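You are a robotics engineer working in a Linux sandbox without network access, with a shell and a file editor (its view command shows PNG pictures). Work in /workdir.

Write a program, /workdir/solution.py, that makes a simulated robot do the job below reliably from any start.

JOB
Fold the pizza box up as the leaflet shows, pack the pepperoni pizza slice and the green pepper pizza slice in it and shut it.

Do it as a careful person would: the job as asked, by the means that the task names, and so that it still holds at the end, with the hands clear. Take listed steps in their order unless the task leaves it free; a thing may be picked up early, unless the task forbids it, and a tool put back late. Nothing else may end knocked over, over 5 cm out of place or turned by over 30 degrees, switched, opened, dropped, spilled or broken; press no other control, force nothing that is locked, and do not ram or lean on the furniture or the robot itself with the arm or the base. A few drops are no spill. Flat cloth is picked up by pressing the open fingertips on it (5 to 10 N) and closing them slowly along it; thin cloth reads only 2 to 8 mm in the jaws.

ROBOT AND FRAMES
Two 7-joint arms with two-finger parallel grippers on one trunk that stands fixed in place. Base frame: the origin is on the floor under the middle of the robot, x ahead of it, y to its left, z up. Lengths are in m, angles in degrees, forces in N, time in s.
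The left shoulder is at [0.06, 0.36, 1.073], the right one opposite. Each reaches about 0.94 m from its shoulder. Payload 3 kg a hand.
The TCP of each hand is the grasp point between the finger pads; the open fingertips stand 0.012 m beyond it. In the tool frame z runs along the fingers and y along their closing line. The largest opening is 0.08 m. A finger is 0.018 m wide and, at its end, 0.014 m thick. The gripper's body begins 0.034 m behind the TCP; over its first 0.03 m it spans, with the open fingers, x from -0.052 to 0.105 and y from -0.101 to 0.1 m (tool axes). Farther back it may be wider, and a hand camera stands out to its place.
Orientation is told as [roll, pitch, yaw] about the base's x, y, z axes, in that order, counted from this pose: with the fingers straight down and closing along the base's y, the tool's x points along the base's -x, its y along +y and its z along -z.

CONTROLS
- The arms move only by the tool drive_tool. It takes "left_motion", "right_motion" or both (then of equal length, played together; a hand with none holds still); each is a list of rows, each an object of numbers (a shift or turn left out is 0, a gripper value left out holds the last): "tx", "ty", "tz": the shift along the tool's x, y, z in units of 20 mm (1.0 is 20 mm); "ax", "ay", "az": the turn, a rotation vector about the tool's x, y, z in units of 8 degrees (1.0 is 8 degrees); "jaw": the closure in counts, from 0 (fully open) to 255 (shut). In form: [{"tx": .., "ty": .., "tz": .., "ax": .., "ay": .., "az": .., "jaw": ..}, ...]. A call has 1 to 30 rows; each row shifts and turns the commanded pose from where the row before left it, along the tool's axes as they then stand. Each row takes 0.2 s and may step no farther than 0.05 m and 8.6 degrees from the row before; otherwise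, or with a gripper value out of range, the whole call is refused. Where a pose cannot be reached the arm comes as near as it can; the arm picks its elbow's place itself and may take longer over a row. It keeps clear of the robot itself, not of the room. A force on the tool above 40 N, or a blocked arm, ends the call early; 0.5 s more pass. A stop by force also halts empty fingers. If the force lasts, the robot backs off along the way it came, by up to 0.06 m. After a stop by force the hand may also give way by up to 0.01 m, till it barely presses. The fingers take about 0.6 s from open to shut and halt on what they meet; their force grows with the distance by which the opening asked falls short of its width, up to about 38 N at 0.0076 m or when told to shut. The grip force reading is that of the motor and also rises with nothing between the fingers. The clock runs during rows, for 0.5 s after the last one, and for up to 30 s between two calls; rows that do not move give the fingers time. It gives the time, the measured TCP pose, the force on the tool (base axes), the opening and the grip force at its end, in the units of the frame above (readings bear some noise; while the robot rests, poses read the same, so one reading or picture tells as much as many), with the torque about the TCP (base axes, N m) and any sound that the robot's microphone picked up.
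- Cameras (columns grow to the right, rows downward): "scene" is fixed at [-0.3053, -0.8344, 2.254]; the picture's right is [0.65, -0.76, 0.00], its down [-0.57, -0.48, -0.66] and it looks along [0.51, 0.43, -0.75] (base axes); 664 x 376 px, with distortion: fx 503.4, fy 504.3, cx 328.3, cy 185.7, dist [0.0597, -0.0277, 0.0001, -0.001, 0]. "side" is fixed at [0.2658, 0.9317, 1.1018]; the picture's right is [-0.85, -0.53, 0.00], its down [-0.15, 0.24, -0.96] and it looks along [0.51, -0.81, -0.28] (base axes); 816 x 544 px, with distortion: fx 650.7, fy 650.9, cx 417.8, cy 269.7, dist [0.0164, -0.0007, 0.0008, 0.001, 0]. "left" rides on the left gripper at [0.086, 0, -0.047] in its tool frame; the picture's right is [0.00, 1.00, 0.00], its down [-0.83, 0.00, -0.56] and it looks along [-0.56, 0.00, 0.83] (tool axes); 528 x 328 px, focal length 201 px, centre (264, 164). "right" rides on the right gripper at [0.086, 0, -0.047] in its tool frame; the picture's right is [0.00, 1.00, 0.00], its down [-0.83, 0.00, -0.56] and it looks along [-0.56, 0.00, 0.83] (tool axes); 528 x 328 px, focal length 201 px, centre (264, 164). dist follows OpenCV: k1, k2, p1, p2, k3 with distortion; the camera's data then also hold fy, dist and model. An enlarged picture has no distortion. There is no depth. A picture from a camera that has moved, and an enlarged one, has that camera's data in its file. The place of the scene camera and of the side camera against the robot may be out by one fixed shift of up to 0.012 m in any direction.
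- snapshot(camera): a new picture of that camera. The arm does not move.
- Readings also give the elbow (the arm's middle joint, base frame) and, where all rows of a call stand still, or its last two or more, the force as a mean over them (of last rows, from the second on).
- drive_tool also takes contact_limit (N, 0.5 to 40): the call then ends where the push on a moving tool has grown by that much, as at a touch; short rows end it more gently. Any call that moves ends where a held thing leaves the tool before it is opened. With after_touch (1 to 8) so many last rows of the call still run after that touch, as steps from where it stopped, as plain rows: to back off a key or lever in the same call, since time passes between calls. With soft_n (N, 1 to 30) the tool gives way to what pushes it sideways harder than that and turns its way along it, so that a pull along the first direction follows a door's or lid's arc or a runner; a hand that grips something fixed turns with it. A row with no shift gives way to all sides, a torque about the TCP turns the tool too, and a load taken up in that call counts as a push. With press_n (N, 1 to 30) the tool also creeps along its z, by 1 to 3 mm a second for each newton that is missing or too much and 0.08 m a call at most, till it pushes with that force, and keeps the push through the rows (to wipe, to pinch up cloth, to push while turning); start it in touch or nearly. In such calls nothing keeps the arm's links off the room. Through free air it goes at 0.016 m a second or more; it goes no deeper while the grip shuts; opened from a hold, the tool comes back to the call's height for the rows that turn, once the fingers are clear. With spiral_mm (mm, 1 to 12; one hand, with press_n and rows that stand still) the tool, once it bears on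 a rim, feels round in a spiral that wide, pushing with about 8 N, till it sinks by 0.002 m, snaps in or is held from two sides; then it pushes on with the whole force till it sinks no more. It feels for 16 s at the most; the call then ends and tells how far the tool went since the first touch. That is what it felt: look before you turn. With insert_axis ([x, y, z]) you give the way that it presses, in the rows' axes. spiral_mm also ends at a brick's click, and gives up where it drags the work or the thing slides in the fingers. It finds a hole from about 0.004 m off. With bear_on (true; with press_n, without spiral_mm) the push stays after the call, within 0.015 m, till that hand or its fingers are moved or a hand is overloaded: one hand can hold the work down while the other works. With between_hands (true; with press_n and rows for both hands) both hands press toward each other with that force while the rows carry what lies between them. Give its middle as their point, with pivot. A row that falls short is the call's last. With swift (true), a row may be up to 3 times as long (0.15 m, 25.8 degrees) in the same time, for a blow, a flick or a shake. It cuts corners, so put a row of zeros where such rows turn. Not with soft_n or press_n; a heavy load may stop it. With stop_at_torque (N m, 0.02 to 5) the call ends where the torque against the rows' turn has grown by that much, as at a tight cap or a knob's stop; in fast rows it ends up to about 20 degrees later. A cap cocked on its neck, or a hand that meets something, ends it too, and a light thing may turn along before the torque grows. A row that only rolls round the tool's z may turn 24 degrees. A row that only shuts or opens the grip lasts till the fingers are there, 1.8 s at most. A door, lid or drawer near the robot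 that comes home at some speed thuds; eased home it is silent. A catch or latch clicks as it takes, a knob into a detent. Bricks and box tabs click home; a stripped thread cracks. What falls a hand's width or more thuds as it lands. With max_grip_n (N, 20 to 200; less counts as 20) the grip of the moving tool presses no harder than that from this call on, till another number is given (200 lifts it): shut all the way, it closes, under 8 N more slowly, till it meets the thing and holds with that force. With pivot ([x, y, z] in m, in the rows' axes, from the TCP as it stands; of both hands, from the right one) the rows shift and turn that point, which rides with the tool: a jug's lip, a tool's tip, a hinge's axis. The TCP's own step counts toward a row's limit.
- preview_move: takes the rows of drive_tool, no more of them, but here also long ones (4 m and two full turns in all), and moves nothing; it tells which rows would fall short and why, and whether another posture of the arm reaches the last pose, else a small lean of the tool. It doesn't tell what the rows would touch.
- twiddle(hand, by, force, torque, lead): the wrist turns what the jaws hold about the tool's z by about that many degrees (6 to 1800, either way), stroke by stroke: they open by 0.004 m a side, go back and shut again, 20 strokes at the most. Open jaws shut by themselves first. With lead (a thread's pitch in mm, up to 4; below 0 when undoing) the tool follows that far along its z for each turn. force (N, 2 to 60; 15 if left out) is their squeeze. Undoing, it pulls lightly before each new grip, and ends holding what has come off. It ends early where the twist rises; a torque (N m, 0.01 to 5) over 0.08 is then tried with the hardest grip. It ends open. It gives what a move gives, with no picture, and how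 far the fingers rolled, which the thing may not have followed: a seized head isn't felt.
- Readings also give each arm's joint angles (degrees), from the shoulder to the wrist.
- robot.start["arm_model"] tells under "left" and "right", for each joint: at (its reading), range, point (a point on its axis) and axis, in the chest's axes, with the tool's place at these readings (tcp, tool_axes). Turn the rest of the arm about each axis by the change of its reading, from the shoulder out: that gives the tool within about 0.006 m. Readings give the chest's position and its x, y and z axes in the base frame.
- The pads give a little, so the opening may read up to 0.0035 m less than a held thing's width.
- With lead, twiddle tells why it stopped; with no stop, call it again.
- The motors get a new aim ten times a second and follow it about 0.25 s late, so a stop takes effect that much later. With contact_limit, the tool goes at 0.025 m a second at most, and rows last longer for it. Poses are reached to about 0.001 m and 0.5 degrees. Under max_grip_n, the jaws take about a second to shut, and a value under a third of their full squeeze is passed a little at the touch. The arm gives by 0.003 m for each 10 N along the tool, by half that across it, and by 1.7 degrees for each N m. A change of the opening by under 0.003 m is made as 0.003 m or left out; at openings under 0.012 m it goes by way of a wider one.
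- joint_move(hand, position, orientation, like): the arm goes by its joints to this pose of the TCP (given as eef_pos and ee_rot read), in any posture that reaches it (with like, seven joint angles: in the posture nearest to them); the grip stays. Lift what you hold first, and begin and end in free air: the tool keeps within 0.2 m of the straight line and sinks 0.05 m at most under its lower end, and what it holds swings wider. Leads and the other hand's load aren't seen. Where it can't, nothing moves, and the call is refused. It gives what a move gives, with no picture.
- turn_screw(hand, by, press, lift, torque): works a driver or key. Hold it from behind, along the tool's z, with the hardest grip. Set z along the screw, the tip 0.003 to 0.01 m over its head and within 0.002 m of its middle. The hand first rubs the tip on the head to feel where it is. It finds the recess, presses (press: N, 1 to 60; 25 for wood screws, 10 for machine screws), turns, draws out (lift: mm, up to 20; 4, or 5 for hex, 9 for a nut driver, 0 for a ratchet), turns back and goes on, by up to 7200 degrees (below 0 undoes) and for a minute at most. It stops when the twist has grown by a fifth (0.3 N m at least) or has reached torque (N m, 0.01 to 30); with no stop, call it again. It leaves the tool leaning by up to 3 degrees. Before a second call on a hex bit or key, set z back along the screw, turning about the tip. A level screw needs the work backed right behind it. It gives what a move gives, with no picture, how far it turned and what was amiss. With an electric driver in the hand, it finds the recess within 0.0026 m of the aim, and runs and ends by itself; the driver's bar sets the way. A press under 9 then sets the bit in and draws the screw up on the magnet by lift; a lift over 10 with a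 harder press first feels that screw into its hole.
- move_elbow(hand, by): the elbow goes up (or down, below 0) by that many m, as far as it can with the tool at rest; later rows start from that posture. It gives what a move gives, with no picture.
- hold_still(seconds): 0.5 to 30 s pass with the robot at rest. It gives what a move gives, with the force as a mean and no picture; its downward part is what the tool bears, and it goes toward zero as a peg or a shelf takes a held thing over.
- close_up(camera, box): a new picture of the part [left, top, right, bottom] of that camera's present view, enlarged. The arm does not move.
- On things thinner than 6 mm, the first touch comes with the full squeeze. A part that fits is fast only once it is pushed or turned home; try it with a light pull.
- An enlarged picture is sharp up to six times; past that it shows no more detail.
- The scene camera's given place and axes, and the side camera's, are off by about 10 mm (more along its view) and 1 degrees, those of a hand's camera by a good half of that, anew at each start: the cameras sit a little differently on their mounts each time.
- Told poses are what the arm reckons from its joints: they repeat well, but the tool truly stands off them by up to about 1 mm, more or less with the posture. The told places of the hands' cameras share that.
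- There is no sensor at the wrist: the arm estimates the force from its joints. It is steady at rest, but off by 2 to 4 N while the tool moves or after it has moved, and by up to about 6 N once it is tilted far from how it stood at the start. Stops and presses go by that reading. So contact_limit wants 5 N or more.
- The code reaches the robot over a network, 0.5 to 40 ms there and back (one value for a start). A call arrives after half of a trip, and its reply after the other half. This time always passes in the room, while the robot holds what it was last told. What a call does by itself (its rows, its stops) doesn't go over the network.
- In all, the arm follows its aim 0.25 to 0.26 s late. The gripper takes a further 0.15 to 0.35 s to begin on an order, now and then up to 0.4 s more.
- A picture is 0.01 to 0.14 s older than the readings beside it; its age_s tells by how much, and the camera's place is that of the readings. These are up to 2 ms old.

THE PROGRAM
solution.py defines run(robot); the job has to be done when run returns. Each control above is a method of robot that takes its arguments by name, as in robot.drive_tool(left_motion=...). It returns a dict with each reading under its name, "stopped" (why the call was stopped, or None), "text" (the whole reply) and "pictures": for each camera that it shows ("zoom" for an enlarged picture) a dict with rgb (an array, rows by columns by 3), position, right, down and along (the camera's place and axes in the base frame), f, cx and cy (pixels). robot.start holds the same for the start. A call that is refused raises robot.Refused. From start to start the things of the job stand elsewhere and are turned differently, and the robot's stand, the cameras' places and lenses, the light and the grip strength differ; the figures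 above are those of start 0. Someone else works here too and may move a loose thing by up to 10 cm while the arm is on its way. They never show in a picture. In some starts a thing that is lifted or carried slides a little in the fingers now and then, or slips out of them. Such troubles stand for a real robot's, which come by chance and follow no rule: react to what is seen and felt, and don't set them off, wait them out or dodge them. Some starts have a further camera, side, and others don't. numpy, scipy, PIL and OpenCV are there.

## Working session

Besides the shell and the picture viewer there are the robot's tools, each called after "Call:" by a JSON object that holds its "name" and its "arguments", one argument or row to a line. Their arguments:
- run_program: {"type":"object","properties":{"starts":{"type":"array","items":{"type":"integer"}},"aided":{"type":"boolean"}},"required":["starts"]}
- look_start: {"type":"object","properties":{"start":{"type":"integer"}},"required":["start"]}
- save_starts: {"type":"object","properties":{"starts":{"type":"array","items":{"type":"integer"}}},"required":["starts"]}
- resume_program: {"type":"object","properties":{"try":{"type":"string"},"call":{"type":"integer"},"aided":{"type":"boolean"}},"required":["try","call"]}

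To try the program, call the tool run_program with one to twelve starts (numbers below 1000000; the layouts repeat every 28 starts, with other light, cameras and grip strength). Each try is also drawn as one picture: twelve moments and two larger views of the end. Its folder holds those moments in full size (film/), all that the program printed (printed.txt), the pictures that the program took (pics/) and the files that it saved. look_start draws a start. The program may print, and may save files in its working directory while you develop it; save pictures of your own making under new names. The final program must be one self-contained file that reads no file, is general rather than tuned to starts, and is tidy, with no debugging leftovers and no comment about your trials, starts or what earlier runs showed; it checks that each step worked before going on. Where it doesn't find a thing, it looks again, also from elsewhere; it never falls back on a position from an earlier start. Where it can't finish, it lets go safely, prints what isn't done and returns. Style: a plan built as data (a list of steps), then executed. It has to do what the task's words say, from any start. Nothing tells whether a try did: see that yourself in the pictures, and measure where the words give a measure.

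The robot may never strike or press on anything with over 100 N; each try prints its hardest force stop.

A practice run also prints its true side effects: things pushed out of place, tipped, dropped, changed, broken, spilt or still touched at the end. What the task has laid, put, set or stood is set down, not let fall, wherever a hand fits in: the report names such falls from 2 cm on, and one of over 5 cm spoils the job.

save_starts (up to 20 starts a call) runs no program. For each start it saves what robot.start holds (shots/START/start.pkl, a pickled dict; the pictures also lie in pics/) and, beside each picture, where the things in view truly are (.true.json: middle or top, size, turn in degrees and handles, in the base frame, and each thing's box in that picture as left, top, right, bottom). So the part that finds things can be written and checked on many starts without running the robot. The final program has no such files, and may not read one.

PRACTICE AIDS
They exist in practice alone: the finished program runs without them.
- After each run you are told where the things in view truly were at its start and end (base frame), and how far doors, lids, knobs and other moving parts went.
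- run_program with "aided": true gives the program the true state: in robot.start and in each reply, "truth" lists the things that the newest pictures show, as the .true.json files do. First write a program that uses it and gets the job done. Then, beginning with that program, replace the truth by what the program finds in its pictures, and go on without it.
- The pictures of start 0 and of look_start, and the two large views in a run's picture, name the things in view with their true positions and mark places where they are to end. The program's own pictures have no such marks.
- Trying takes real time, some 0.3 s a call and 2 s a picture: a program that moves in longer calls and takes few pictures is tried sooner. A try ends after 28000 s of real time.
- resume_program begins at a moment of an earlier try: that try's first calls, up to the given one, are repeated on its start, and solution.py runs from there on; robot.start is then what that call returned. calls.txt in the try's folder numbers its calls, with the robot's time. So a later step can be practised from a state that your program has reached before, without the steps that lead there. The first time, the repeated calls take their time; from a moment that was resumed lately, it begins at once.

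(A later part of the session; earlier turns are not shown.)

```bash
cd /workdir; cat src/a_base.py
```

```text
import copy
import re
from collections import Counter, namedtuple
from functools import partial

import cv2
import numpy as np
from scipy.optimize import least_squares
from scipy.spatial.transform import Rotation

# Lengths are in millimetres and angles in degrees, except in calls to the robot.
HANDS = ("left", "right")
U, V, Z = np.eye(3)
DOWN = np.diag([-1.0, 1.0, -1.0])
CRAMPED, STRETCHED = 240.0, 719.0
PATIENCE = 10


class Trouble(Exception):
    """A step could not be done."""


class Stopped(Trouble):
    """The robot ended a move early."""


def vec(*xyz):
    return np.array(xyz, float)


def turn(axis, angle):
    return cv2.Rodrigues(np.asarray(axis, float) * np.radians(angle))[0]


def cos(angle):
    return np.cos(np.radians(angle))


def sin(angle):
    return np.sin(np.radians(angle))


def wrap(angle):
    return (angle + 180.0) % 360.0 - 180.0


class Pose:
    """A place and orientation of the TCP, and the opening of the jaws (None keeps it)."""

    def __init__(self, p, R, gap=None):
        self.p, self.R, self.gap = np.array(p, float), R, gap

    def shifted(self, by, gap=None):
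        return Pose(self.p + by, self.R, self.gap if gap is None else gap)

    def back(self, by, gap=None):
        return self.shifted(-by * self.R[:, 2], gap)

    def towards(self, other, step, angle):
        """Poses in even steps along the straight way to another pose."""
        rv = Rotation.from_matrix(self.R.T @ other.R).as_rotvec()
        n = int(np.ceil(max(np.linalg.norm(other.p - self.p) / step, np.degrees(np.linalg.norm(rv)) / angle, 1)))
        return [Pose(self.p + (other.p - self.p) * k / n, self.R @ Rotation.from_rotvec(rv * k / n).as_matrix(), other.gap)
                for k in range(1, n + 1)]


class Arm:
    """Kinematics of one arm, used to choose postures with the elbow up and out."""

    def __init__(self, model, chest, chest_axes, outward):
        A = np.array(chest_axes, float).T
        self.at = np.array(model["at"], float)
        self.range = np.array(model["range"], float)
        self.points = 1000 * (np.array(model["point"]) @ A.T + chest)
        self.axes = np.array(model["axis"]) @ A.T
        self.axes /= np.linalg.norm(self.axes, axis=1)[:, None]
        self.tcp = 1000 * (A @ model["tcp"] + chest)
        self.tool = Rotation.from_matrix(A @ np.array(model["tool_axes"]).T).as_matrix()
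        self.outward = outward

    def forward(self, q):
        """The joints' points and axes, and the tool's place and orientation."""
        turns = Rotation.from_rotvec(self.axes * np.radians(q - self.at)[:, None]).as_matrix()
        R, t, points, axes = np.eye(3), np.zeros(3), [], []
        for step, point, axis in zip(turns, self.points, self.axes):
            points.append(R @ point + t)
            axes.append(R @ axis)
            R, t = R @ step, t + R @ (point - step @ point)
        return np.array(points), np.array(axes), R @ self.tcp + t, R @ self.tool

    def compliance(self, q):
        """How far the tool gives, in millimetres for each newton."""
        points, axes, p, R = self.forward(np.array(q, float))
        J = np.cross(axes, (p - points) / 1000).T
        return J @ np.diag([0.45, 0.45, 0.58, 0.58, 1.0, 1.0, 1.0]) @ J.T + 0.2 * np.eye(3) + 0.12 * np.outer(R[:, 2], R[:, 2])

    def span(self, p, along):
        """How far the wrist is from the shoulder with the TCP at these places and the fingers in this direction."""
        wrist = p - 207 * along - self.points[1]
        lengthwise = (wrist * along).sum(axis=-1)
        return np.hypot(np.linalg.norm(wrist - lengthwise[..., None] * along, axis=-1) - 88, lengthwise)

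    def spare(self, p, along):
        """How much farther the arm could stretch."""
        return STRETCHED - self.span(p, along)

    def posture(self, pose, swivel=15.0, near=None, margin=4.0):
        """Joint angles for a pose (next to given ones, if any), and by how much they miss it."""
        def misfit(q):
            points, _, p, R = self.forward(q)
            reach, upper = points[4] - points[0], points[3] - points[0]
            side = np.cross(Z, reach) * self.outward
            side /= np.linalg.norm(side)
            up = np.cross(reach, side) * self.outward / np.linalg.norm(reach)
            swing = np.degrees(np.arctan2(upper @ side, upper @ up))
            twist = np.degrees(Rotation.from_matrix(R @ pose.R.T).as_rotvec())
            return np.r_[p - pose.p, 2 * twist, 0.02 * (swing - swivel), 0.002 * q[[0, 2, 4]]]

        low, high = self.range[:, 0] + margin, self.range[:, 1] - margin
        best = None
        for guess in [vec(0, 15, 0, 110, 0, 55, roll) for roll in (-45, -150, 60)] if near is None else [near]:
            fit = least_squares(misfit, np.clip(guess, low + 0.1, high - 0.1), bounds=(low, high), x_scale=30.0, max_nfev=60)
            if best is None or fit.cost < best.cost:
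                best = fit
            if best.cost < 0.1:
                break
        return best.x, np.linalg.norm(best.fun[:6])


class Rig:
    """The two arms: keeps what they were told and what they last read."""

    def __init__(self, robot):
        self.robot = robot
        self.read = robot.start
        chest, axes = np.array(self.read["chest position"]), self.read["chest axes"]
        self.arms = {h: Arm(self.read["arm_model"][h], chest, axes, 1 if h == "left" else -1) for h in HANDS}
        self.aim = {h: self.pose(h) for h in HANDS}
        self.clicks, self.patience = 0, PATIENCE

    def call(self, name, **args):
        reply = getattr(self.robot, name)(**args)
        self.clicks += sum(line.count("click") for line in reply["text"].splitlines() if "heard" in line)
        if "left_eef_pos" in reply:
            self.read = reply
        return reply

    def pose(self, hand):
        R = Rotation.from_euler("xyz", self.read[hand + "_ee_rot"], degrees=True).as_matrix() @ DOWN
        return Pose(1000 * np.array(self.read[hand + "_eef_pos"]), R)

    def force(self, hand):
        return np.array(self.read[hand + "_wrist_force"], float)

    def squeeze(self, hand):
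        return self.read[hand + "_grip_force"]

    def gap(self, hand):
        return 1000 * self.read[hand + "_grip_width"]

    def give(self, hand, push):
        """How far beyond a thing the aim has to lie for the tool to push it with this force."""
        return self.arms[hand].compliance(self.read[hand + "_joint angles"]) @ push

    def rows(self, hand, poses):
        last, rows = self.aim[hand], []
        for pose in poses:
            shift = last.R.T @ (pose.p - last.p) / 20
            twist = np.degrees(Rotation.from_matrix(last.R.T @ pose.R).as_rotvec()) / 8
            row = {k: round(float(x), 5) for k, x in zip(("tx", "ty", "tz", "ax", "ay", "az"), (*shift, *twist))}
            if pose.gap is not None:
                row["jaw"] = float(np.clip(255 * (1 - pose.gap / 80), 0, 255))
            rows.append(row)
            last = pose
        return rows

    def line(self, hand, poses, step=40.0, angle=8.0):
        """The rows' poses from the hand's present aim through the given poses."""
        out = [self.aim[hand]]
        for pose in poses:
            out += out[-1].towards(pose, step, angle)
        return out[1:]

    def play(self, paths, carrying=False):
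        """Plays one path of poses for each given hand. Card that springs out of the jaws ends it only if it is being carried."""
        n = max(map(len, paths.values()))
        paths = {h: path + [path[-1]] * (n - len(path)) for h, path in paths.items()}
        parts = {h: path[:30] for h, path in paths.items()}
        reply = self.call("drive_tool", **{h + "_motion": self.rows(h, part) for h, part in parts.items()})
        self.aim.update({h: part[-1] for h, part in parts.items()})
        if "held thing" in (reply["stopped"] or "") and self.patience > 0 and not carrying:
            row = min(int(re.search(r"row (\d+)", reply["stopped"]).group(1)), n - 1)
            rest = {h: paths[h][row:] if h in paths else [self.aim[h].shifted(0)] for h in HANDS}
            self.aim, self.patience = {h: self.pose(h) for h in HANDS}, self.patience - 1
            self.play({h: self.line(h, path[:1], 10, 4) for h, path in rest.items()})
            return self.play({h: rest[h] for h in paths})
        self.confirm(reply, paths)
        if n > 30:
            self.play({h: path[30:] for h, path in paths.items()}, carrying)

    def confirm(self, reply, hands):
        if reply["stopped"]:
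            self.aim = {h: self.pose(h) for h in HANDS}
            raise Stopped(reply["stopped"])
        if "out of reach" in reply["text"]:
            self.aim.update({h: self.pose(h) for h in hands})
            raise Trouble("a pose was out of reach")

    def move(self, hand, *poses, step=40.0, angle=8.0, carrying=False):
        self.play({hand: self.line(hand, poses, step, angle)}, carrying)

    def shift(self, hand, by, gap=None, step=40.0):
        self.move(hand, self.aim[hand].shifted(by, gap), step=step)

    def jaws(self, hand, gap, rows=3):
        self.play({hand: [self.aim[hand].shifted(0, gap)] * rows})

    def wait(self, seconds):
        self.call("hold_still", seconds=seconds)

    def postures(self, hand, poses, swivel=15.0, margin=4.0):
        """Joint angles for poses that follow each other, with the elbow up and out, and the worst miss."""
        best = ([], np.inf)
        for order in (-1, 1):
            angles, misses = [None], []
            for pose in poses[::order]:
                q, miss = self.arms[hand].posture(pose, swivel, angles[-1], margin)
                angles.append(q)
                misses.append(miss)
            best = min(best, (angles[1:][::order], max(misses)), key=lambda each: each[1])
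            if best[1] < 1:
                break
        return best

    def swing(self, hand, pose, q):
        """Goes by the joints to a pose in a given posture."""
        angles = Rotation.from_matrix(pose.R @ DOWN).as_euler("xyz", degrees=True)
        reply = self.call("joint_move", hand=hand, position=(pose.p / 1000).tolist(), orientation=angles.tolist(), like=q.tolist())
        self.aim[hand] = Pose(pose.p, pose.R)
        self.confirm(reply, [hand])

    def settle(self, hand, pose):
        """Moves the aim so that the hand's reading comes to a pose. Gives the pose's correction as a function."""
        now, aim = self.pose(hand), self.aim[hand]
        offset, twist = aim.p - now.p, aim.R @ now.R.T

        def corrected(other):
            return Pose(other.p + offset, twist @ other.R, other.gap)

        self.move(hand, corrected(pose), step=3.0)
        return corrected

    def touch(self, hand, pose):
        """Lowers the hand onto what it should meet at a pose. Gives how much higher it met it."""
        self.move(hand, pose.shifted(10 * Z), step=20)
        self.play({hand: self.line(hand, [pose.shifted(2 * Z)], 4) + pose.shifted(2 * Z).towards(pose.shifted(self.give(hand, -6 * Z) - Z), 1.2, 8)})
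        return self.pose(hand).p[2] - pose.p[2]


class Frame:
    """A set of axes u, v, z. On the box, u runs across it, v toward its lid and z up from the table."""

    def __init__(self, origin, axes):
        self.origin = np.array(origin, float)
        self.axes = axes if np.ndim(axes) else turn(Z, axes)
        self.yaw = np.degrees(np.arctan2(self.axes[1, 0], self.axes[0, 0]))

    def point(self, *at):
        return self.origin + self.axes @ vec(*at)

    def way(self, *along):
        return self.axes @ vec(*along)

    def local(self, p):
        return (np.asarray(p) - self.origin) @ self.axes

    def turned(self, about, axis, angle):
        """These axes, turned about a line through one of their points."""
        R = turn(axis, angle)
        return Frame(self.point(*(about - R @ about)), self.axes @ R)

    def nudged(self, by):
        """These axes, shifted along themselves and turned by a rotation vector."""
        return Frame(self.point(*by[:3]), self.axes @ turn(by[3:], 1.0))

    def pose(self, at, R, spot=(0, 0, 12), gap=None):
        """The pose that brings a spot of the tool to a point, with the orientation R in these axes."""
        return Pose(self.point(*(vec(*at) - R @ vec(*spot))), self.axes @ R, gap)


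def tool(along, camera):
    """The orientation with the fingers along one direction and the camera toward another."""
    z = vec(*along) / np.linalg.norm(along)
    y = np.cross(z, camera)
    y /= np.linalg.norm(y)
    return np.c_[np.cross(y, z), y, z]


def grip(yaw, *leans):
    """Fingers down, turned about z and then leant about further axes. At yaw 0 the jaws close along v."""
    R = turn(Z, yaw) @ DOWN
    for axis, angle in leans:
        R = turn(axis, angle) @ R
    return R


def lowest(R, gap):
    """The middle of the fingertips' lowest corner, edge or face, in tool axes."""
    corners = np.array([(x, y, 12) for x in (-9, 9) for y in (-gap / 2 - 14, gap / 2 + 14)], float)
    height = corners @ R[2]
    return corners[height < height.min() + 0.05].mean(axis=0)


def between(keys, step):
    """Rows of numbers from key to key, changing by no more than a step."""
    keys = np.array(keys, float)
    return [a + (b - a) * k for a, b in zip(keys, keys[1:]) for k in np.linspace(0, 1, int(np.max(np.abs(b - a) / step)) + 2)[1:]]


def stepped(make, keys):
    """A path through keys along which the opening changes in steps that the jaws can follow."""
    path = []
    for a, b in zip(np.array(keys, float), np.array(keys[1:], float)):
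        first, last = make(*a), make(*b)
        n = max(1, round(abs(first.gap - last.gap) / 4), int(np.linalg.norm(first.p - last.p) / 12))
        for k in range(1, n + 1):
            path += [make(*(a + (b - a) * (k - lag) / n)).shifted(0, make(*(a + (b - a) * k / n)).gap) for lag in (0.7, 0.3, 0)]
    return path
```

```bash
cd /workdir; cat src/e_place.py src/e_side.py
```

```text
SIDES = {-1: "left", 1: "right"}
UPRIGHT = 74.0


class Pinch:
    """A hold on a standing side by its faces."""

    def __init__(self, hand, s, v, yaw, lean):
        self.hand, self.s, self.v, self.yaw, self.lean, self.angle = hand, s, v, yaw, lean, 90.0

    def pose(self, box, gap=None):
        at = (self.s * (91.5 + 26 * cos(self.angle)), self.v, 1.5 + 26 * sin(self.angle))
        return box.pose(at, grip(self.yaw, (U, self.lean), (V, self.s * (90 - self.angle))), gap=gap)

    def stroke(self):
        return self.hand, [self.pose(LOCAL)]

    def eye(self, cell):
        """A place over the tray's middle, from which neither side is seen edge on."""
        return cell.within(self.hand, cell.box.pose((0, self.v, 150), grip(self.yaw), gap=40))

    def look(self, cell, loose=None, shapes=()):
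        cell.rig.move(self.hand, self.eye(cell))
        cell.look(self.hand, loose, shapes)

    def take(self, cell, then=()):
        rig = cell.rig
        cell.travel(self.hand, self.eye(cell), [self.pose(box) for box in (cell.box, *then)])
        cell.look(self.hand)
        self.angle = min(cell.angle(SIDES[self.s] + " side"), 90)
        above = self.pose(cell.box).shifted(60 * Z)
        rig.play({self.hand: rig.line(self.hand, [above], 30) + [above] + above.towards(self.pose(cell.box), 12, 8)})
        rig.jaws(self.hand, 0, 6)
        cell.hold = self
        self.check(cell)

    def check(self, cell):
        if not 0.8 < cell.rig.gap(self.hand) < 6:
            raise Trouble("the jaws do not hold the %s side" % SIDES[self.s])

    def press(self, cell, force):
        cell.rig.move(self.hand, self.pose(cell.box).shifted(cell.rig.give(self.hand, -force * Z)), step=2)

    def carry(self, cell, boxes):
        for k in range(0, len(boxes), 8):
            cell.rig.move(self.hand, *(self.pose(box).shifted(0.5 * Z) for box in boxes[k:k + 8]), step=12, angle=4, carrying=True)
            cell.box = boxes[k:k + 8][-1]
            self.check(cell)

    def set_down(self, cell):
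        rig, cell.hold = cell.rig, None
        aim, low = rig.aim[self.hand], self.pose(cell.box)
        if np.linalg.norm((aim.p - low.p)[:2]) > 25:
            low = aim.shifted(Z * (low.p - aim.p))
        if rig.gap(self.hand) > 0.8:
            rig.move(self.hand, low, step=3, angle=3)

    def release(self, cell):
        self.set_down(cell)
        cell.rig.jaws(self.hand, 30, 4)
        cell.rig.shift(self.hand, 90 * Z, step=20)


def lie(box):
    return vec(*box.origin[:2], box.yaw)


def laid(points, places):
    """Points given in the box's axes, for each of the places (x, y, yaw) where the box may lie."""
    (x, y, yaw), (u, v, z) = places.T[..., None], np.transpose(points)
    return np.dstack([x + cos(yaw) * u - sin(yaw) * v, y + sin(yaw) * u + cos(yaw) * v, TABLE + z + 0 * x])


def lack(margin, wanted, scale):
    return (np.maximum(wanted - margin, 0) / scale) ** 2


def box_strain(cell, places):
    """How badly each place suits the box: it should be clear of other things and lie on the table."""
    shape = outline(LOCAL, cell.folds)
    points = laid(shape, places)
    borne = (shape[:, 2] < 10) & (np.abs(shape[:, 1]) < 150)
    return lack(cell.room.clearance(points).min(axis=1), 25, 7) + lack(points[:, borne, 0].min(axis=1) - cell.room.edge, 20, 10)


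def hand_strain(cell, places, strokes):
    """How badly each place suits the hands' strokes on the box: they should be within reach, and clear of other things and of the table."""
    spans, corners = [], []
    for hand, poses in strokes:
        for pose in poses:
            ends = laid([pose.p, pose.p + pose.R[:, 2]], places)
            spans.append(cell.rig.arms[hand].span(ends[:, 0], ends[:, 1] - ends[:, 0]))
            corners.append(hull(pose))
    reach = lack(STRETCHED - np.max(spans, axis=0), 35, 8) + lack(np.min(spans, axis=0), CRAMPED, 12)
    bodies = np.array(corners)[:, 2:]
    sunk = laid(bodies[bodies[..., 2] < 4], places)[..., 0].max(axis=1, initial=0)
    return reach + lack(cell.room.clearance(laid(np.vstack(corners), places)).min(axis=1), 25, 7) + lack(cell.room.edge - sunk, 25, 7)


def feasible(cell, place, strokes, margin):
    """Whether the arms can make the strokes on the box at a place, with their joints a margin short of their stops."""
    box = Frame((*place[:2], TABLE), place[2])
    return all(cell.rig.postures(hand, [box.pose(pose.p, pose.R, (0, 0, 0)) for pose in poses], margin=margin)[1] < 1 for hand, poses in strokes)


def best_place(cell, strokes, later, handy, goes):
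    """The place near a handy one that best suits the box, the strokes and also later ones; None if the box lies about as well.

    The more goes a step has taken, the more room the joints get and the better the box has to lie.
    """
    def cost(places):
        off = (places - handy) / (100, 100, 12)
        return box_strain(cell, places) + hand_strain(cell, places, strokes) + (off ** 2).sum(axis=1)

    here, margin = lie(cell.box), 7 + 2 * goes
    here[2] = handy[2] + wrap(here[2] - handy[2])
    best = vec(*handy)
    for step in (vec(30, 30, 7), vec(10, 10, 2.5)):
        places = best + step * (np.indices((13, 13, 9)).reshape(3, -1).T - (6, 6, 4))
        places = places[np.argsort(cost(places) + sum(np.minimum(hand_strain(cell, places, each), 4) for each in later))]
        workable = ((least, place) for least in (margin + 3, 10, 6) for place in places[:40] if feasible(cell, place, strokes, least))
        least, best = next(workable, (6, best))
    gain = np.diff(cost(np.array([best, here])))[0]
    return None if gain < 3.5 / max(1, goes - 2) and feasible(cell, here, strokes, min(margin, least - 1.5)) else best


def best_slide(cell, goal):
    """A pinch and the places along a way to a goal: straight, or turning at a spot that has room for it."""
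    here, routes = lie(cell.box), []
    turns = wrap(goal[2] - here[2]) + vec(-360, 0, 360)
    for yaw in here[2] + turns[np.abs(turns) < 230]:
        end = vec(*goal[:2], yaw)
        routes.append([here, (2 * here + end) / 3, (here + 2 * end) / 3, end])
        routes += [[here, (x, y, here[2]), (x, y, yaw), end] for x in range(480, 700, 30) for y in range(40, 400, 40)]
    routes = np.array(routes)
    shares = np.linspace(0, 3, 37)
    ways = np.einsum("rkc,ks->rsc", routes, [np.interp(shares, range(4), unit) for unit in np.eye(4)])
    lengths = np.linalg.norm(np.diff(routes * (1, 1, 3), axis=1), axis=2).sum(axis=1)
    costs = box_strain(cell, ways.reshape(-1, 3)).reshape(len(ways), -1).mean(axis=1) + lengths / 400
    v = 50 if cell.angle("back wall") < 15 else -20
    choices = []
    for pinch in [Pinch(hand, s, v, yaw, 0) for hand in cell.calibrated for s in SIDES for yaw in (-90, 90) if cell.angle(SIDES[s] + " side") > 60]:
        strain = hand_strain(cell, ways.reshape(-1, 3), [pinch.stroke()]).reshape(len(ways), -1)
        total = costs + strain.mean(axis=1) + 0.2 * strain.max(axis=1) + 0.1 * pinch.s
        choices += [(total[k], pinch, ways[k]) for k in np.argsort(total)[:3]]
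    for _, pinch, way in sorted(choices, key=lambda each: each[0]):
        boxes = [Frame((x, y, TABLE), yaw) for x, y, yaw in way]
        if cell.rig.postures(pinch.hand, [pinch.pose(box) for box in boxes[::3]])[1] < 1:
            return pinch, boxes
    raise Trouble("no hand can slide the box to where it is needed")


def arrange(cell, strokes, later, handy, goes):
    """Slides the box by a standing side to where the hands can work on it, if it does not lie there."""
    goal = best_place(cell, strokes, later, handy, goes)
    if goal is None:
        return
    pinch, boxes = best_slide(cell, goal)
    print("SLIDE", lie(cell.box), "->", lie(boxes[12]), lie(boxes[24]), goal, pinch.hand, pinch.s, pinch.yaw)
    cell.park(other(pinch.hand))
    pinch.take(cell, boxes[3::3])
    if np.linalg.norm(cell.box.origin - boxes[0].origin) > 10:
        pinch.release(cell)
        raise Trouble("the box has been moved")
    pinch.carry(cell, boxes[1:])
    pinch.release(cell)
    pinch.look(cell)


HEEL = vec(-45.5, 1.8)
CREEP = 20.0  # The closing toe pushes the blank along under the heel by about this much.


class Straddle:
    """The jaws across a side's crease: the inner finger, the heel, holds the base down while the outer one, the toe, folds."""

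    def __init__(self, cell, hand, s, v, yaw):
        self.cell, self.rig, self.hand, self.s, self.v, self.yaw = cell, cell.rig, hand, s, v, yaw
        self.true, self.offset, self.last = None, 0 * Z, vec(-1.7, 80)

    def pose(self, tilt, gap=80.0, box=None):
        box = box or self.cell.box
        crease = Frame(box.point(self.s * 91.5, self.v, 0), box.yaw + 90 * (1 - self.s))
        lift = np.interp(tilt, (0, 5), (CARD - HEEL[1] - 14 * sin(min(tilt, 0)), 0))
        return crease.pose((HEEL[0], 0, HEEL[1] + lift), grip(self.yaw, (V, -tilt)), (0, np.sign(self.yaw) * (gap / 2 + 14), 12))

    def stroke(self):
        return self.hand, [self.pose(0, 80, LOCAL), self.pose(26, 17, LOCAL)]

    def eye(self):
        """A place from which the side's edge shows against the table at any angle."""
        return self.pose(0).shifted(self.cell.box.way(-60 * self.s, 0, 115), 80)

    def tips(self):
        """Where the toe's pad and the heel's outer corner are, outward from the crease and up."""
        pose, gap = self.rig.pose(self.hand), self.rig.gap(self.hand)
        tips = [self.cell.box.local(pose.p + pose.R @ vec(0, -np.sign(self.yaw) * y, 12)) for y in (gap / 2, -gap / 2 - 14)]
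        return [vec(self.s * tip[0] - 91.5, tip[2]) for tip in tips]

    def seat(self, gap, press):
        """Comes down on the base with this opening. Fully open, the toe first nudges the blank along so that it is sure to touch the edge."""
        cell, rig, hand, nudge = self.cell, self.rig, self.hand, gap >= 80
        out = cell.box.way(self.s, 0, 0)
        rig.move(hand, self.pose(-1.1).shifted(65 * Z), step=25)
        rise = rig.touch(hand, self.pose(-1.1).shifted(5 * nudge * out))
        rig.shift(hand, rig.give(hand, 6 * Z) + 2 * Z, step=2)
        true = rig.settle(hand, self.pose(-2.7).shifted(5 * nudge * out + (rise + 1.5) * Z))
        if nudge:
            rig.shift(hand, -8.5 * out, step=2)
            cell.box = Frame(cell.box.origin + out * (self.tips()[0][0] - 48), cell.box.yaw)
        else:
            rig.play({hand: [true(self.pose(-2.7, gap)).shifted((rise + 1.5) * Z, gap)] * 3})
        rig.move(hand, *(true(self.pose(-1.7, gap)).shifted(rise * Z + rig.give(hand, -each * Z)) for each in (4, press)), step=1.5)
        self.true = rig.settle(hand, Pose(rig.pose(hand).p, self.pose(-1.7).R))
        self.offset, self.last = rig.pose(hand).p - self.pose(-1.7, gap).p, vec(-1.7, gap)
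        note(cell, hand, "pressed", self.tips())

    def roll(self, steps):
        """The way over the heel through steps of tilt, expected opening and asked opening."""
        path = []
        for tilt, gap, ask in steps:
            path += [self.true(self.pose(*(self.last + (vec(tilt, gap) - self.last) * k))).shifted(self.offset, ask) for k in (0.2, 0.8, 1)]
            self.last = vec(tilt, gap)
        return path

    def go(self, steps, press):
        rig, hand = self.rig, self.hand
        self.offset = self.offset + rig.give(hand, Z * np.clip(rig.force(hand)[2] - press, -8, 8) * 0.7)
        rig.play({hand: self.roll(steps)})
        note(self.cell, hand, "%.0f %.0f %.0f" % tuple(steps[-1]), self.tips())

    def leave(self, steps):
        """Lifts the heel, which would jam as the jaws open, and lets the side spring back gently."""
        rig, hand = self.rig, self.hand
        lift = rig.pose(hand).p - rig.aim[hand].p + 3.5 * Z
        self.offset = self.offset + lift
        rig.play({hand: rig.line(hand, [rig.aim[hand].shifted(lift)], 4) + self.roll(steps)})
        note(self.cell, hand, "eased", self.tips())
        gap = max(steps[-1][2], 66)
        rig.move(hand, self.pose(15, gap).shifted(14 * Z, gap), self.pose(0).shifted(75 * Z, 80), self.eye(), step=20)


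def by_edge(angle, start, short):
    """Tilt, opening and asked opening with which the toe carries the side's edge along from the angle at which it met it."""
    edge, up = vec(48 * cos(angle), 0.8 + 48 * sin(angle)) - HEEL, np.clip(48 * sin(start) - 1, 0, 16)
    tilt = np.degrees(np.arctan2(edge[1], edge[0]) - np.arcsin(up / np.linalg.norm(edge))) - np.interp(angle - start, (0, 10), (1.1, 0))
    gap = min(np.sqrt(edge @ edge - up * up) - 14, 80)
    return tilt, gap, gap - short


def by_face(angle, short, heel=HEEL):
    """Tilt, opening and asked opening with which the toe bears on the side's outer face."""
    tilt = np.interp(angle, (30, 40, 50, 60, 75, 90, 143), (-1, 3, 7, 11, 16, 20, 26))
    face = np.outer(np.arange(0, 48.1, 0.25), (cos(angle), sin(angle))) + (1.5 * sin(angle), 1.5 - 1.5 * cos(angle)) - heel
    across, up = face @ (cos(tilt), sin(tilt)), face @ (-sin(tilt), cos(tilt))
    gap = (across - 0.4 * np.maximum(up - 17, 0))[up > -1].max() - 14
    return tilt, gap, gap - short


def lift_side(cell, jaws, name):
    """Carries a flat or low side up by its edge, so that the toe can get under it afterwards."""
    rig, start = cell.rig, cell.angle(name)
    flat, short = start < 6, 4.0
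    top, press = (38, 24) if flat else (min(start + 52, 70), 19)
    jaws.seat(80 if flat else min(by_edge(start, start, 0)[1], 76.5), press)
    for angle in [start, start + 3, *np.linspace(start + 8, top, int(top - start) // 5)]:
        jaws.go([by_edge(angle, start, short)], press)
        firm = 11 - (0.1 if flat else 0.25) * angle
        short = np.clip(short + np.clip((firm - rig.squeeze(jaws.hand)) / 4.5, -1.5, 1.8), 2, 8)
    rig.wait(7)
    cell.folds[name] = 0.5 * top
    jaws.leave([by_edge(top - 8, start, 0), by_edge(top - 16, start, -4)])


def close_side(cell, jaws, name, over=143.0, press=17):
    """Closes the jaws on a raised side till it is well past upright, and holds it there so that it springs back to upright."""
    angles = np.arange(min(cell.angle(name), 38), over + 0.1, 0.5)
    gaps = np.array([by_face(angle, 0)[1] for angle in angles])
    steps = [by_face(np.interp(-gap, -gaps, angles), 1.5) for gap in np.linspace(76, gaps[-1], 17)]
    jaws.seat(min(steps[0][1] + 2, 76.5), press)
    for k in range(0, len(steps), 2):
        jaws.go(steps[k:k + 2], press)
    jaws.go([(*steps[-1][:2], steps[-1][1] - 5.5)], press)
    cell.rig.wait(8)
    note(cell, jaws.hand, "held", jaws.tips())
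    cell.folds[name] = 0.585 * over
    jaws.leave([(tilt, gap, gap) for tilt, gap, _ in steps[-2:-9:-1]])
    cell.box = Frame(cell.box.point(-jaws.s * CREEP, 0, 0), cell.box.yaw)


def straddles(cell, yaws):
    """The ways to take a side that is not folded yet, the one that has been begun first."""
    todo = [s for s in SIDES if cell.angle(SIDES[s] + " side") < UPRIGHT]
    begun = [s for s in todo if cell.angle(SIDES[s] + " side") > 6]
    return [Straddle(cell, "left", s, -50 * np.sign(yaw), yaw) for s in begun or todo for yaw in yaws]


def side_strokes(cell):
    return [jaws.stroke() for jaws in straddles(cell, (-90,))]


def fold_side(cell):
    """Folds up the side that is easiest to get at, in as many goes as it takes."""
    yaw = min((-90, 90), key=lambda each: abs(wrap(cell.box.yaw + each + 70)))
    jaws = min(straddles(cell, (yaw,)), key=lambda each: hand_strain(cell, lie(cell.box)[None], [each.stroke()]) + each.pose(0).p[0] / 100)
    name = SIDES[jaws.s] + " side"
    cell.aside(other(jaws.hand))
    cell.travel(jaws.hand, jaws.eye(), [jaws.pose(0), jaws.pose(26, 17)])
    cell.look(jaws.hand)
    for _ in range(4):
        before = cell.angle(name)
        (lift_side if before < 24 else close_side)(cell, jaws, name)
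        cell.look(jaws.hand, {name: 8.0}, [{name: before}, {name: (before + cell.angle(name)) / 2}])
        if cell.angle(name) >= UPRIGHT:
            return
```

```bash
cd /workdir; cat src/f_tray.py; cat dev/final.py
```

```text
def hold_pose(box, e):
    """A fingertip on the flat wall at the front (e = -1) or back (e = 1) end."""
    R = grip(90 - 90 * e, (U, -20 * e))
    return box.pose((0, 5 + 130 * e, CARD), R, lowest(R, 20), 20)


def ear_pose(box, s, e, angle, side=84.0):
    """The shut fingers against the outer face of an ear, and the way they push."""
    R = grip(90 + 90 * s, (U, -17 * e), (V, 7 * s))
    up, inward = vec(s * cos(side), 0, sin(side)), vec(-s * sin(side), 0, cos(side))
    along, normal = e * V * cos(angle) + inward * sin(angle), inward * cos(angle) - e * V * sin(angle)
    thickness = max(R @ vec(x, y, 0) @ normal for x in (-9, 9) for y in (-14, 14))
    at = vec(s * 91.5, e * 93.2, 1.5) + 11.5 * up + 36 * along - (1.5 + thickness) * normal
    return box.pose((*at[:2], 13 + 36 * along[2]), R, gap=0), box.way(*normal)


def ears(e):
    return [SIDES[s] + (" front ear" if e < 0 else " back ear") for s in SIDES]


def ear_shapes(e):
    return [dict(zip(ears(e), angles)) for angles in ((0, 0), (0, 85), (85, 0), (85, 85))]


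def ear_strokes(cell, e):
    hand = HANDS[e < 0]
    return [(other(hand), [hold_pose(LOCAL, -e)])] + [(hand, [ear_pose(LOCAL, s, e, angle)[0] for angle in (-20, 140)]) for s in SIDES]


def fold_ears(cell, e, over=145.0):
    """One hand holds the blank down while the other pushes the two ears at one end round past square."""
    rig, hand = cell.rig, HANDS[e < 0]
    holder = other(hand)
    cell.aside(hand)
    cell.overlook(holder, -e)
    cell.travel(holder, hold_pose(cell.box, -e).shifted(70 * Z), [hold_pose(cell.box, -e)])
    rise = rig.touch(holder, hold_pose(cell.box, -e))
    rig.move(holder, hold_pose(cell.box, -e).shifted(rise * Z + rig.give(holder, -20 * Z)), step=2)
    for s, name in zip(SIDES, ears(e)):
        if cell.angle(name) > 60:
            continue

        def at(angle, push=0.0):
            pose, way = ear_pose(cell.box, s, e, angle, cell.angle(SIDES[s] + " side"))
            return pose.shifted(rig.give(hand, push * way))

        start = min(cell.angle(name), 20) - 20
        cell.travel(hand, at(start).shifted(70 * Z), [at(over)])
        cell.look(hand)
        rig.move(hand, at(start).shifted(45 * Z), at(start), step=15)
        rig.move(hand, *(at(angle, 1.2) for angle in np.linspace(start + 8, over, 18)), step=10)
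        rig.wait(8)
        note(cell, hand, name)
        rig.move(hand, *(at(angle) for angle in np.linspace(over - 8, 66, 7)), at(66).shifted(80 * Z), step=12)
        cell.folds.update({name: 0.59 * over, SIDES[s] + " side": min(cell.angle(SIDES[s] + " side"), 80.5)})
    rig.shift(holder, rig.give(holder, 20 * Z) + 2 * Z, step=4)
    rig.shift(holder, 100 * Z)
    cell.park(holder)
    cell.overlook(hand, e, dict.fromkeys(ears(e), 2.0), ear_shapes(e)[:3])


LANE, LIFT = -50.0, 50.0
FRONT_PINCH = Pinch("left", -1, 62, -90, -25)


def front_toe(box, v, z, gap, lean):
    """The pose with the back of the finger that is nearer to the lid at a point."""
    return box.pose((LANE, v, z), grip(180, (U, lean)), (0, -gap / 2 - 14, 12), gap)


def front_pad(box, v, z, gap, lean):
    """The pose with the tip of the other finger's pad at a point."""
    return box.pose((LANE, v, z), grip(180, (U, lean)), (0, gap / 2, 12), gap)


def front_edge(box, angle, overlap, raised=0.0):
    """The back of the leaning finger against the front end's edge, when that has been swung up by an angle."""
    length = 104.3 - min(0.12 * angle, 1.5) - np.clip(0.4 * (angle - 45), 0, 12) - overlap
    under = np.interp(angle, (45, 70), (10, 0))
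    return front_toe(box, -96.5 - length * cos(angle) - 1.5 * sin(angle) + under * sin(22),
                     raised + length * sin(angle) - under * cos(22), 20, 22)


def front_strokes(cell):
    poses = [front_edge(LOCAL, 0, -25, LIFT), front_edge(LOCAL, 30, 5), front_pad(LOCAL, -118, 32, 58, 38), front_pad(LOCAL, -99, 13, 22, 0)]
    return [FRONT_PINCH.stroke(), ("right", poses)]


def front_shape(*angles):
    return dict(zip(("front wall", "wall top", "inner wall"), angles))


LOCKED = {**front_shape(90, 80, 100), **dict.fromkeys([*ears(-1), "left side", "right side"], 90)}
FRONT_SHAPES = [front_shape(*angles) for angles in ((0, 0, 0), (25, 0, 0), (50, 0, 0), (52, 36, 45), (52, 40, 70))] + [LOCKED]


def lift_front(cell, pinch, hand):
    """Lifts the tray, sets a finger under the edge of its flat front end and lowers the tray again, which bends that end up."""
    rig, box, raised = cell.rig, cell.box, LIFT - 5
    rig.move(pinch.hand, pinch.pose(box), pinch.pose(box).shifted(LIFT * Z), step=8, angle=3)
    rig.move(hand, front_edge(box, 0, -25, raised), front_edge(box, 0, -5, raised), step=15)
    note(cell, hand, "near")
    rig.move(hand, front_edge(box, 0, 2.5, raised), step=2)
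    note(cell, hand, "edge")
    drops = np.linspace(2.5, LIFT, 20)
    angles = np.degrees(np.arcsin(drops * raised / LIFT / 100))
    rig.play({pinch.hand: [pinch.pose(box).shifted((LIFT - drop) * Z) for drop in drops],
              hand: [front_edge(box, angle, min(2.5 + angle / 4, 5), raised * (1 - drop / LIFT)) for drop, angle in zip(drops, angles)]})
    return angles[-1]


def curl_front(cell, pinch, hand):
    """Swings the front end up and bends its inner half over toward the tray, unless that is bent already. Gives where the pad then is."""
    rig, box, start = cell.rig, cell.box, cell.angle("front wall")
    if cell.angle("inner wall") > 30:
        cell.travel(hand, front_pad(box, -165, 120, 42, 38), [front_pad(box, -99, 13, 22, 0)])
        pinch.press(cell, 12)
        rig.move(hand, front_pad(box, -165, 38, 42, 38), step=15)
        return -165, 38, 42, 38
    cell.travel(hand, front_edge(box, start, -25, LIFT + 45), [front_pad(box, -99, 13, 22, 0)])
    if start < 16:
        start = lift_front(cell, pinch, hand)
    else:
        start -= 8
        rig.move(hand, front_edge(box, start + 8, -25), front_edge(box, start, -25), front_edge(box, start, 5), step=12)
    pinch.press(cell, 12)
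    note(cell, hand, "down")
    rig.move(hand, *(front_edge(box, angle, np.interp(angle, (26, 70), (5, 0))) for angle, in between([(start,), (90,)], 4)))
    note(cell, hand, "up")
    rig.play({hand: stepped(lambda *key: front_toe(box, *key), [(-97, 93, 20, 22), (-78, 88, 40, 30), (-61, 76, 58, 38)])})
    note(cell, hand, "over")
    return -118, 32, 58, 38


def lock_front(cell, hand):
    """Rocks the pinched wall till its tabs click into the base: first widely, then with the palm on its top. Gives whether they did."""
    rig, before = cell.rig, cell.rig.clicks
    widely = [(-91, 23, 12), (-93, 24, 24), (-93, 22, 10), (-93, 21, 0), (-93, 17, -4)]
    palming = [(-93, 7.5, lean) for lean in (-8, 8, -8, 8, -8, 0)]

    def at(v, z, lean):
        return cell.box.pose((LANE, v, z), grip(180, (U, lean)), (0, 0, 3.5))

    for height, keys in 3 * ((22, widely), (11.5, palming)):
        rig.move(hand, at(-99 + rig.gap(hand) / 2, height, 0), step=2)
        rig.jaws(hand, 0, 6)
        for key in keys:
            rig.move(hand, at(*key), step=1, angle=2)
            note(cell, hand, key)
            if rig.clicks - before >= 2:
                break
        rig.move(hand, rig.pose(hand), step=2)
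        rig.jaws(hand, rig.gap(hand) + 4.5, 4)
        if rig.clicks - before >= 2:
            return True
    return False


def roll_front(cell):
    """Rolls the front wall's inner half over the ears and locks it."""
    rig, pinch, hand = cell.rig, FRONT_PINCH, "right"
    cell.aside(hand)
    pinch.take(cell)
    box, pinch.angle = cell.box, 90.0
    curled = curl_front(cell, pinch, hand)
    keys = [curled, (-98, 38, 42, 38), (-98, 38, 42, 18), (-98, 37, 42, 0), (-98.5, 28, 38, 0), (-99, 20, 30, 0), (-99, 13, 22, 0)]
    rig.move(hand, *stepped(lambda *key: front_pad(box, *key), keys), step=10, angle=4)
    note(cell, hand, "rolled")
    locked = lock_front(cell, hand)
    rig.shift(hand, 6 * Z, step=3)
    rig.jaws(hand, 40, 4)
    rig.move(hand, front_pad(box, -125, 120, 40, 10), step=20)
    pinch.release(cell)
    if not locked:
        raise Trouble("the tabs did not click home")
    cell.folds.update(LOCKED)
    cell.park(pinch.hand)
    cell.overlook(hand, -1, {"front wall": 15.0})
"""Builds solution.py from src without the development lines."""
import ast,glob,re,sys
src=''.join(open(f).read() for f in sorted(glob.glob('/workdir/src/[a-y]_*.py')))
out=[l for l in src.split('\n') if not re.match(r'\s*(for hand in HANDS: )?(note|begin)\(',l) and not re.search(r'print\("[A-Z]{4,}"',l)]
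text=open('/workdir/dev/head.txt').read()+'\n'.join(out)
ast.parse(text)
open(sys.argv[1] if len(sys.argv)>1 else '/workdir/solution.py','w').write(text)
print(len(text.split('\n')),'lines; longest',max(map(len,text.split('\n'))))
```

```bash
cd /workdir; python3 dev/final.py; python3 dev/lint.py; grep -n "print(\|slicerr\|note(\|begin(\|open(" solution.py; head -20 solution.py; cp solution.py dev/final_v4.txt; md5sum solution.py; cp -r src /tmp/src_bak12
```

```text
1949 lines; longest 150
once: ['run']
undefined: set()
unused in ear_strokes {'cell'}
unused in front_strokes {'cell'}
unused in lid_strokes {'cell'}
unused in tuck_strokes {'cell'}
['print("The %s slice did not stay in the jaws." % name)', 'print("While backing off: %s." % trouble)', 'print("Could not %s: %s." % (step.words, trouble))', 'print("Not done: %s." % "; ".join(step.words for step in left) if left else "The']
long []
1829:        print("The %s slice did not stay in the jaws." % name)
1915:                print("While backing off: %s." % trouble)
1939:            print("Could not %s: %s." % (step.words, trouble))
1948:    print("Not done: %s." % "; ".join(step.words for step in left) if left else "The box is folded, packed and shut.")
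"""Folds a pizza box from its flat blank, packs two slices in it and shuts it.

The job is the list PLAN at the end of this file. Each step has a test of its being done, which rests on what the hands'
cameras see of the box's outline, on the jaws' opening and on the clicks of the tabs. A step that fails is tried again
after a new look at the table. Between steps the box is slid to where the hands can reach what comes next.
"""
import copy
import re
from collections import Counter, namedtuple
from functools import partial

import cv2
import numpy as np
from scipy.optimize import least_squares
from scipy.spatial.transform import Rotation

# Lengths are in millimetres and angles in degrees, except in calls to the robot.
HANDS = ("left", "right")
U, V, Z = np.eye(3)
DOWN = np.diag([-1.0, 1.0, -1.0])
b447e5ea4e3b7b93809912775ad73e85  solution.py
```

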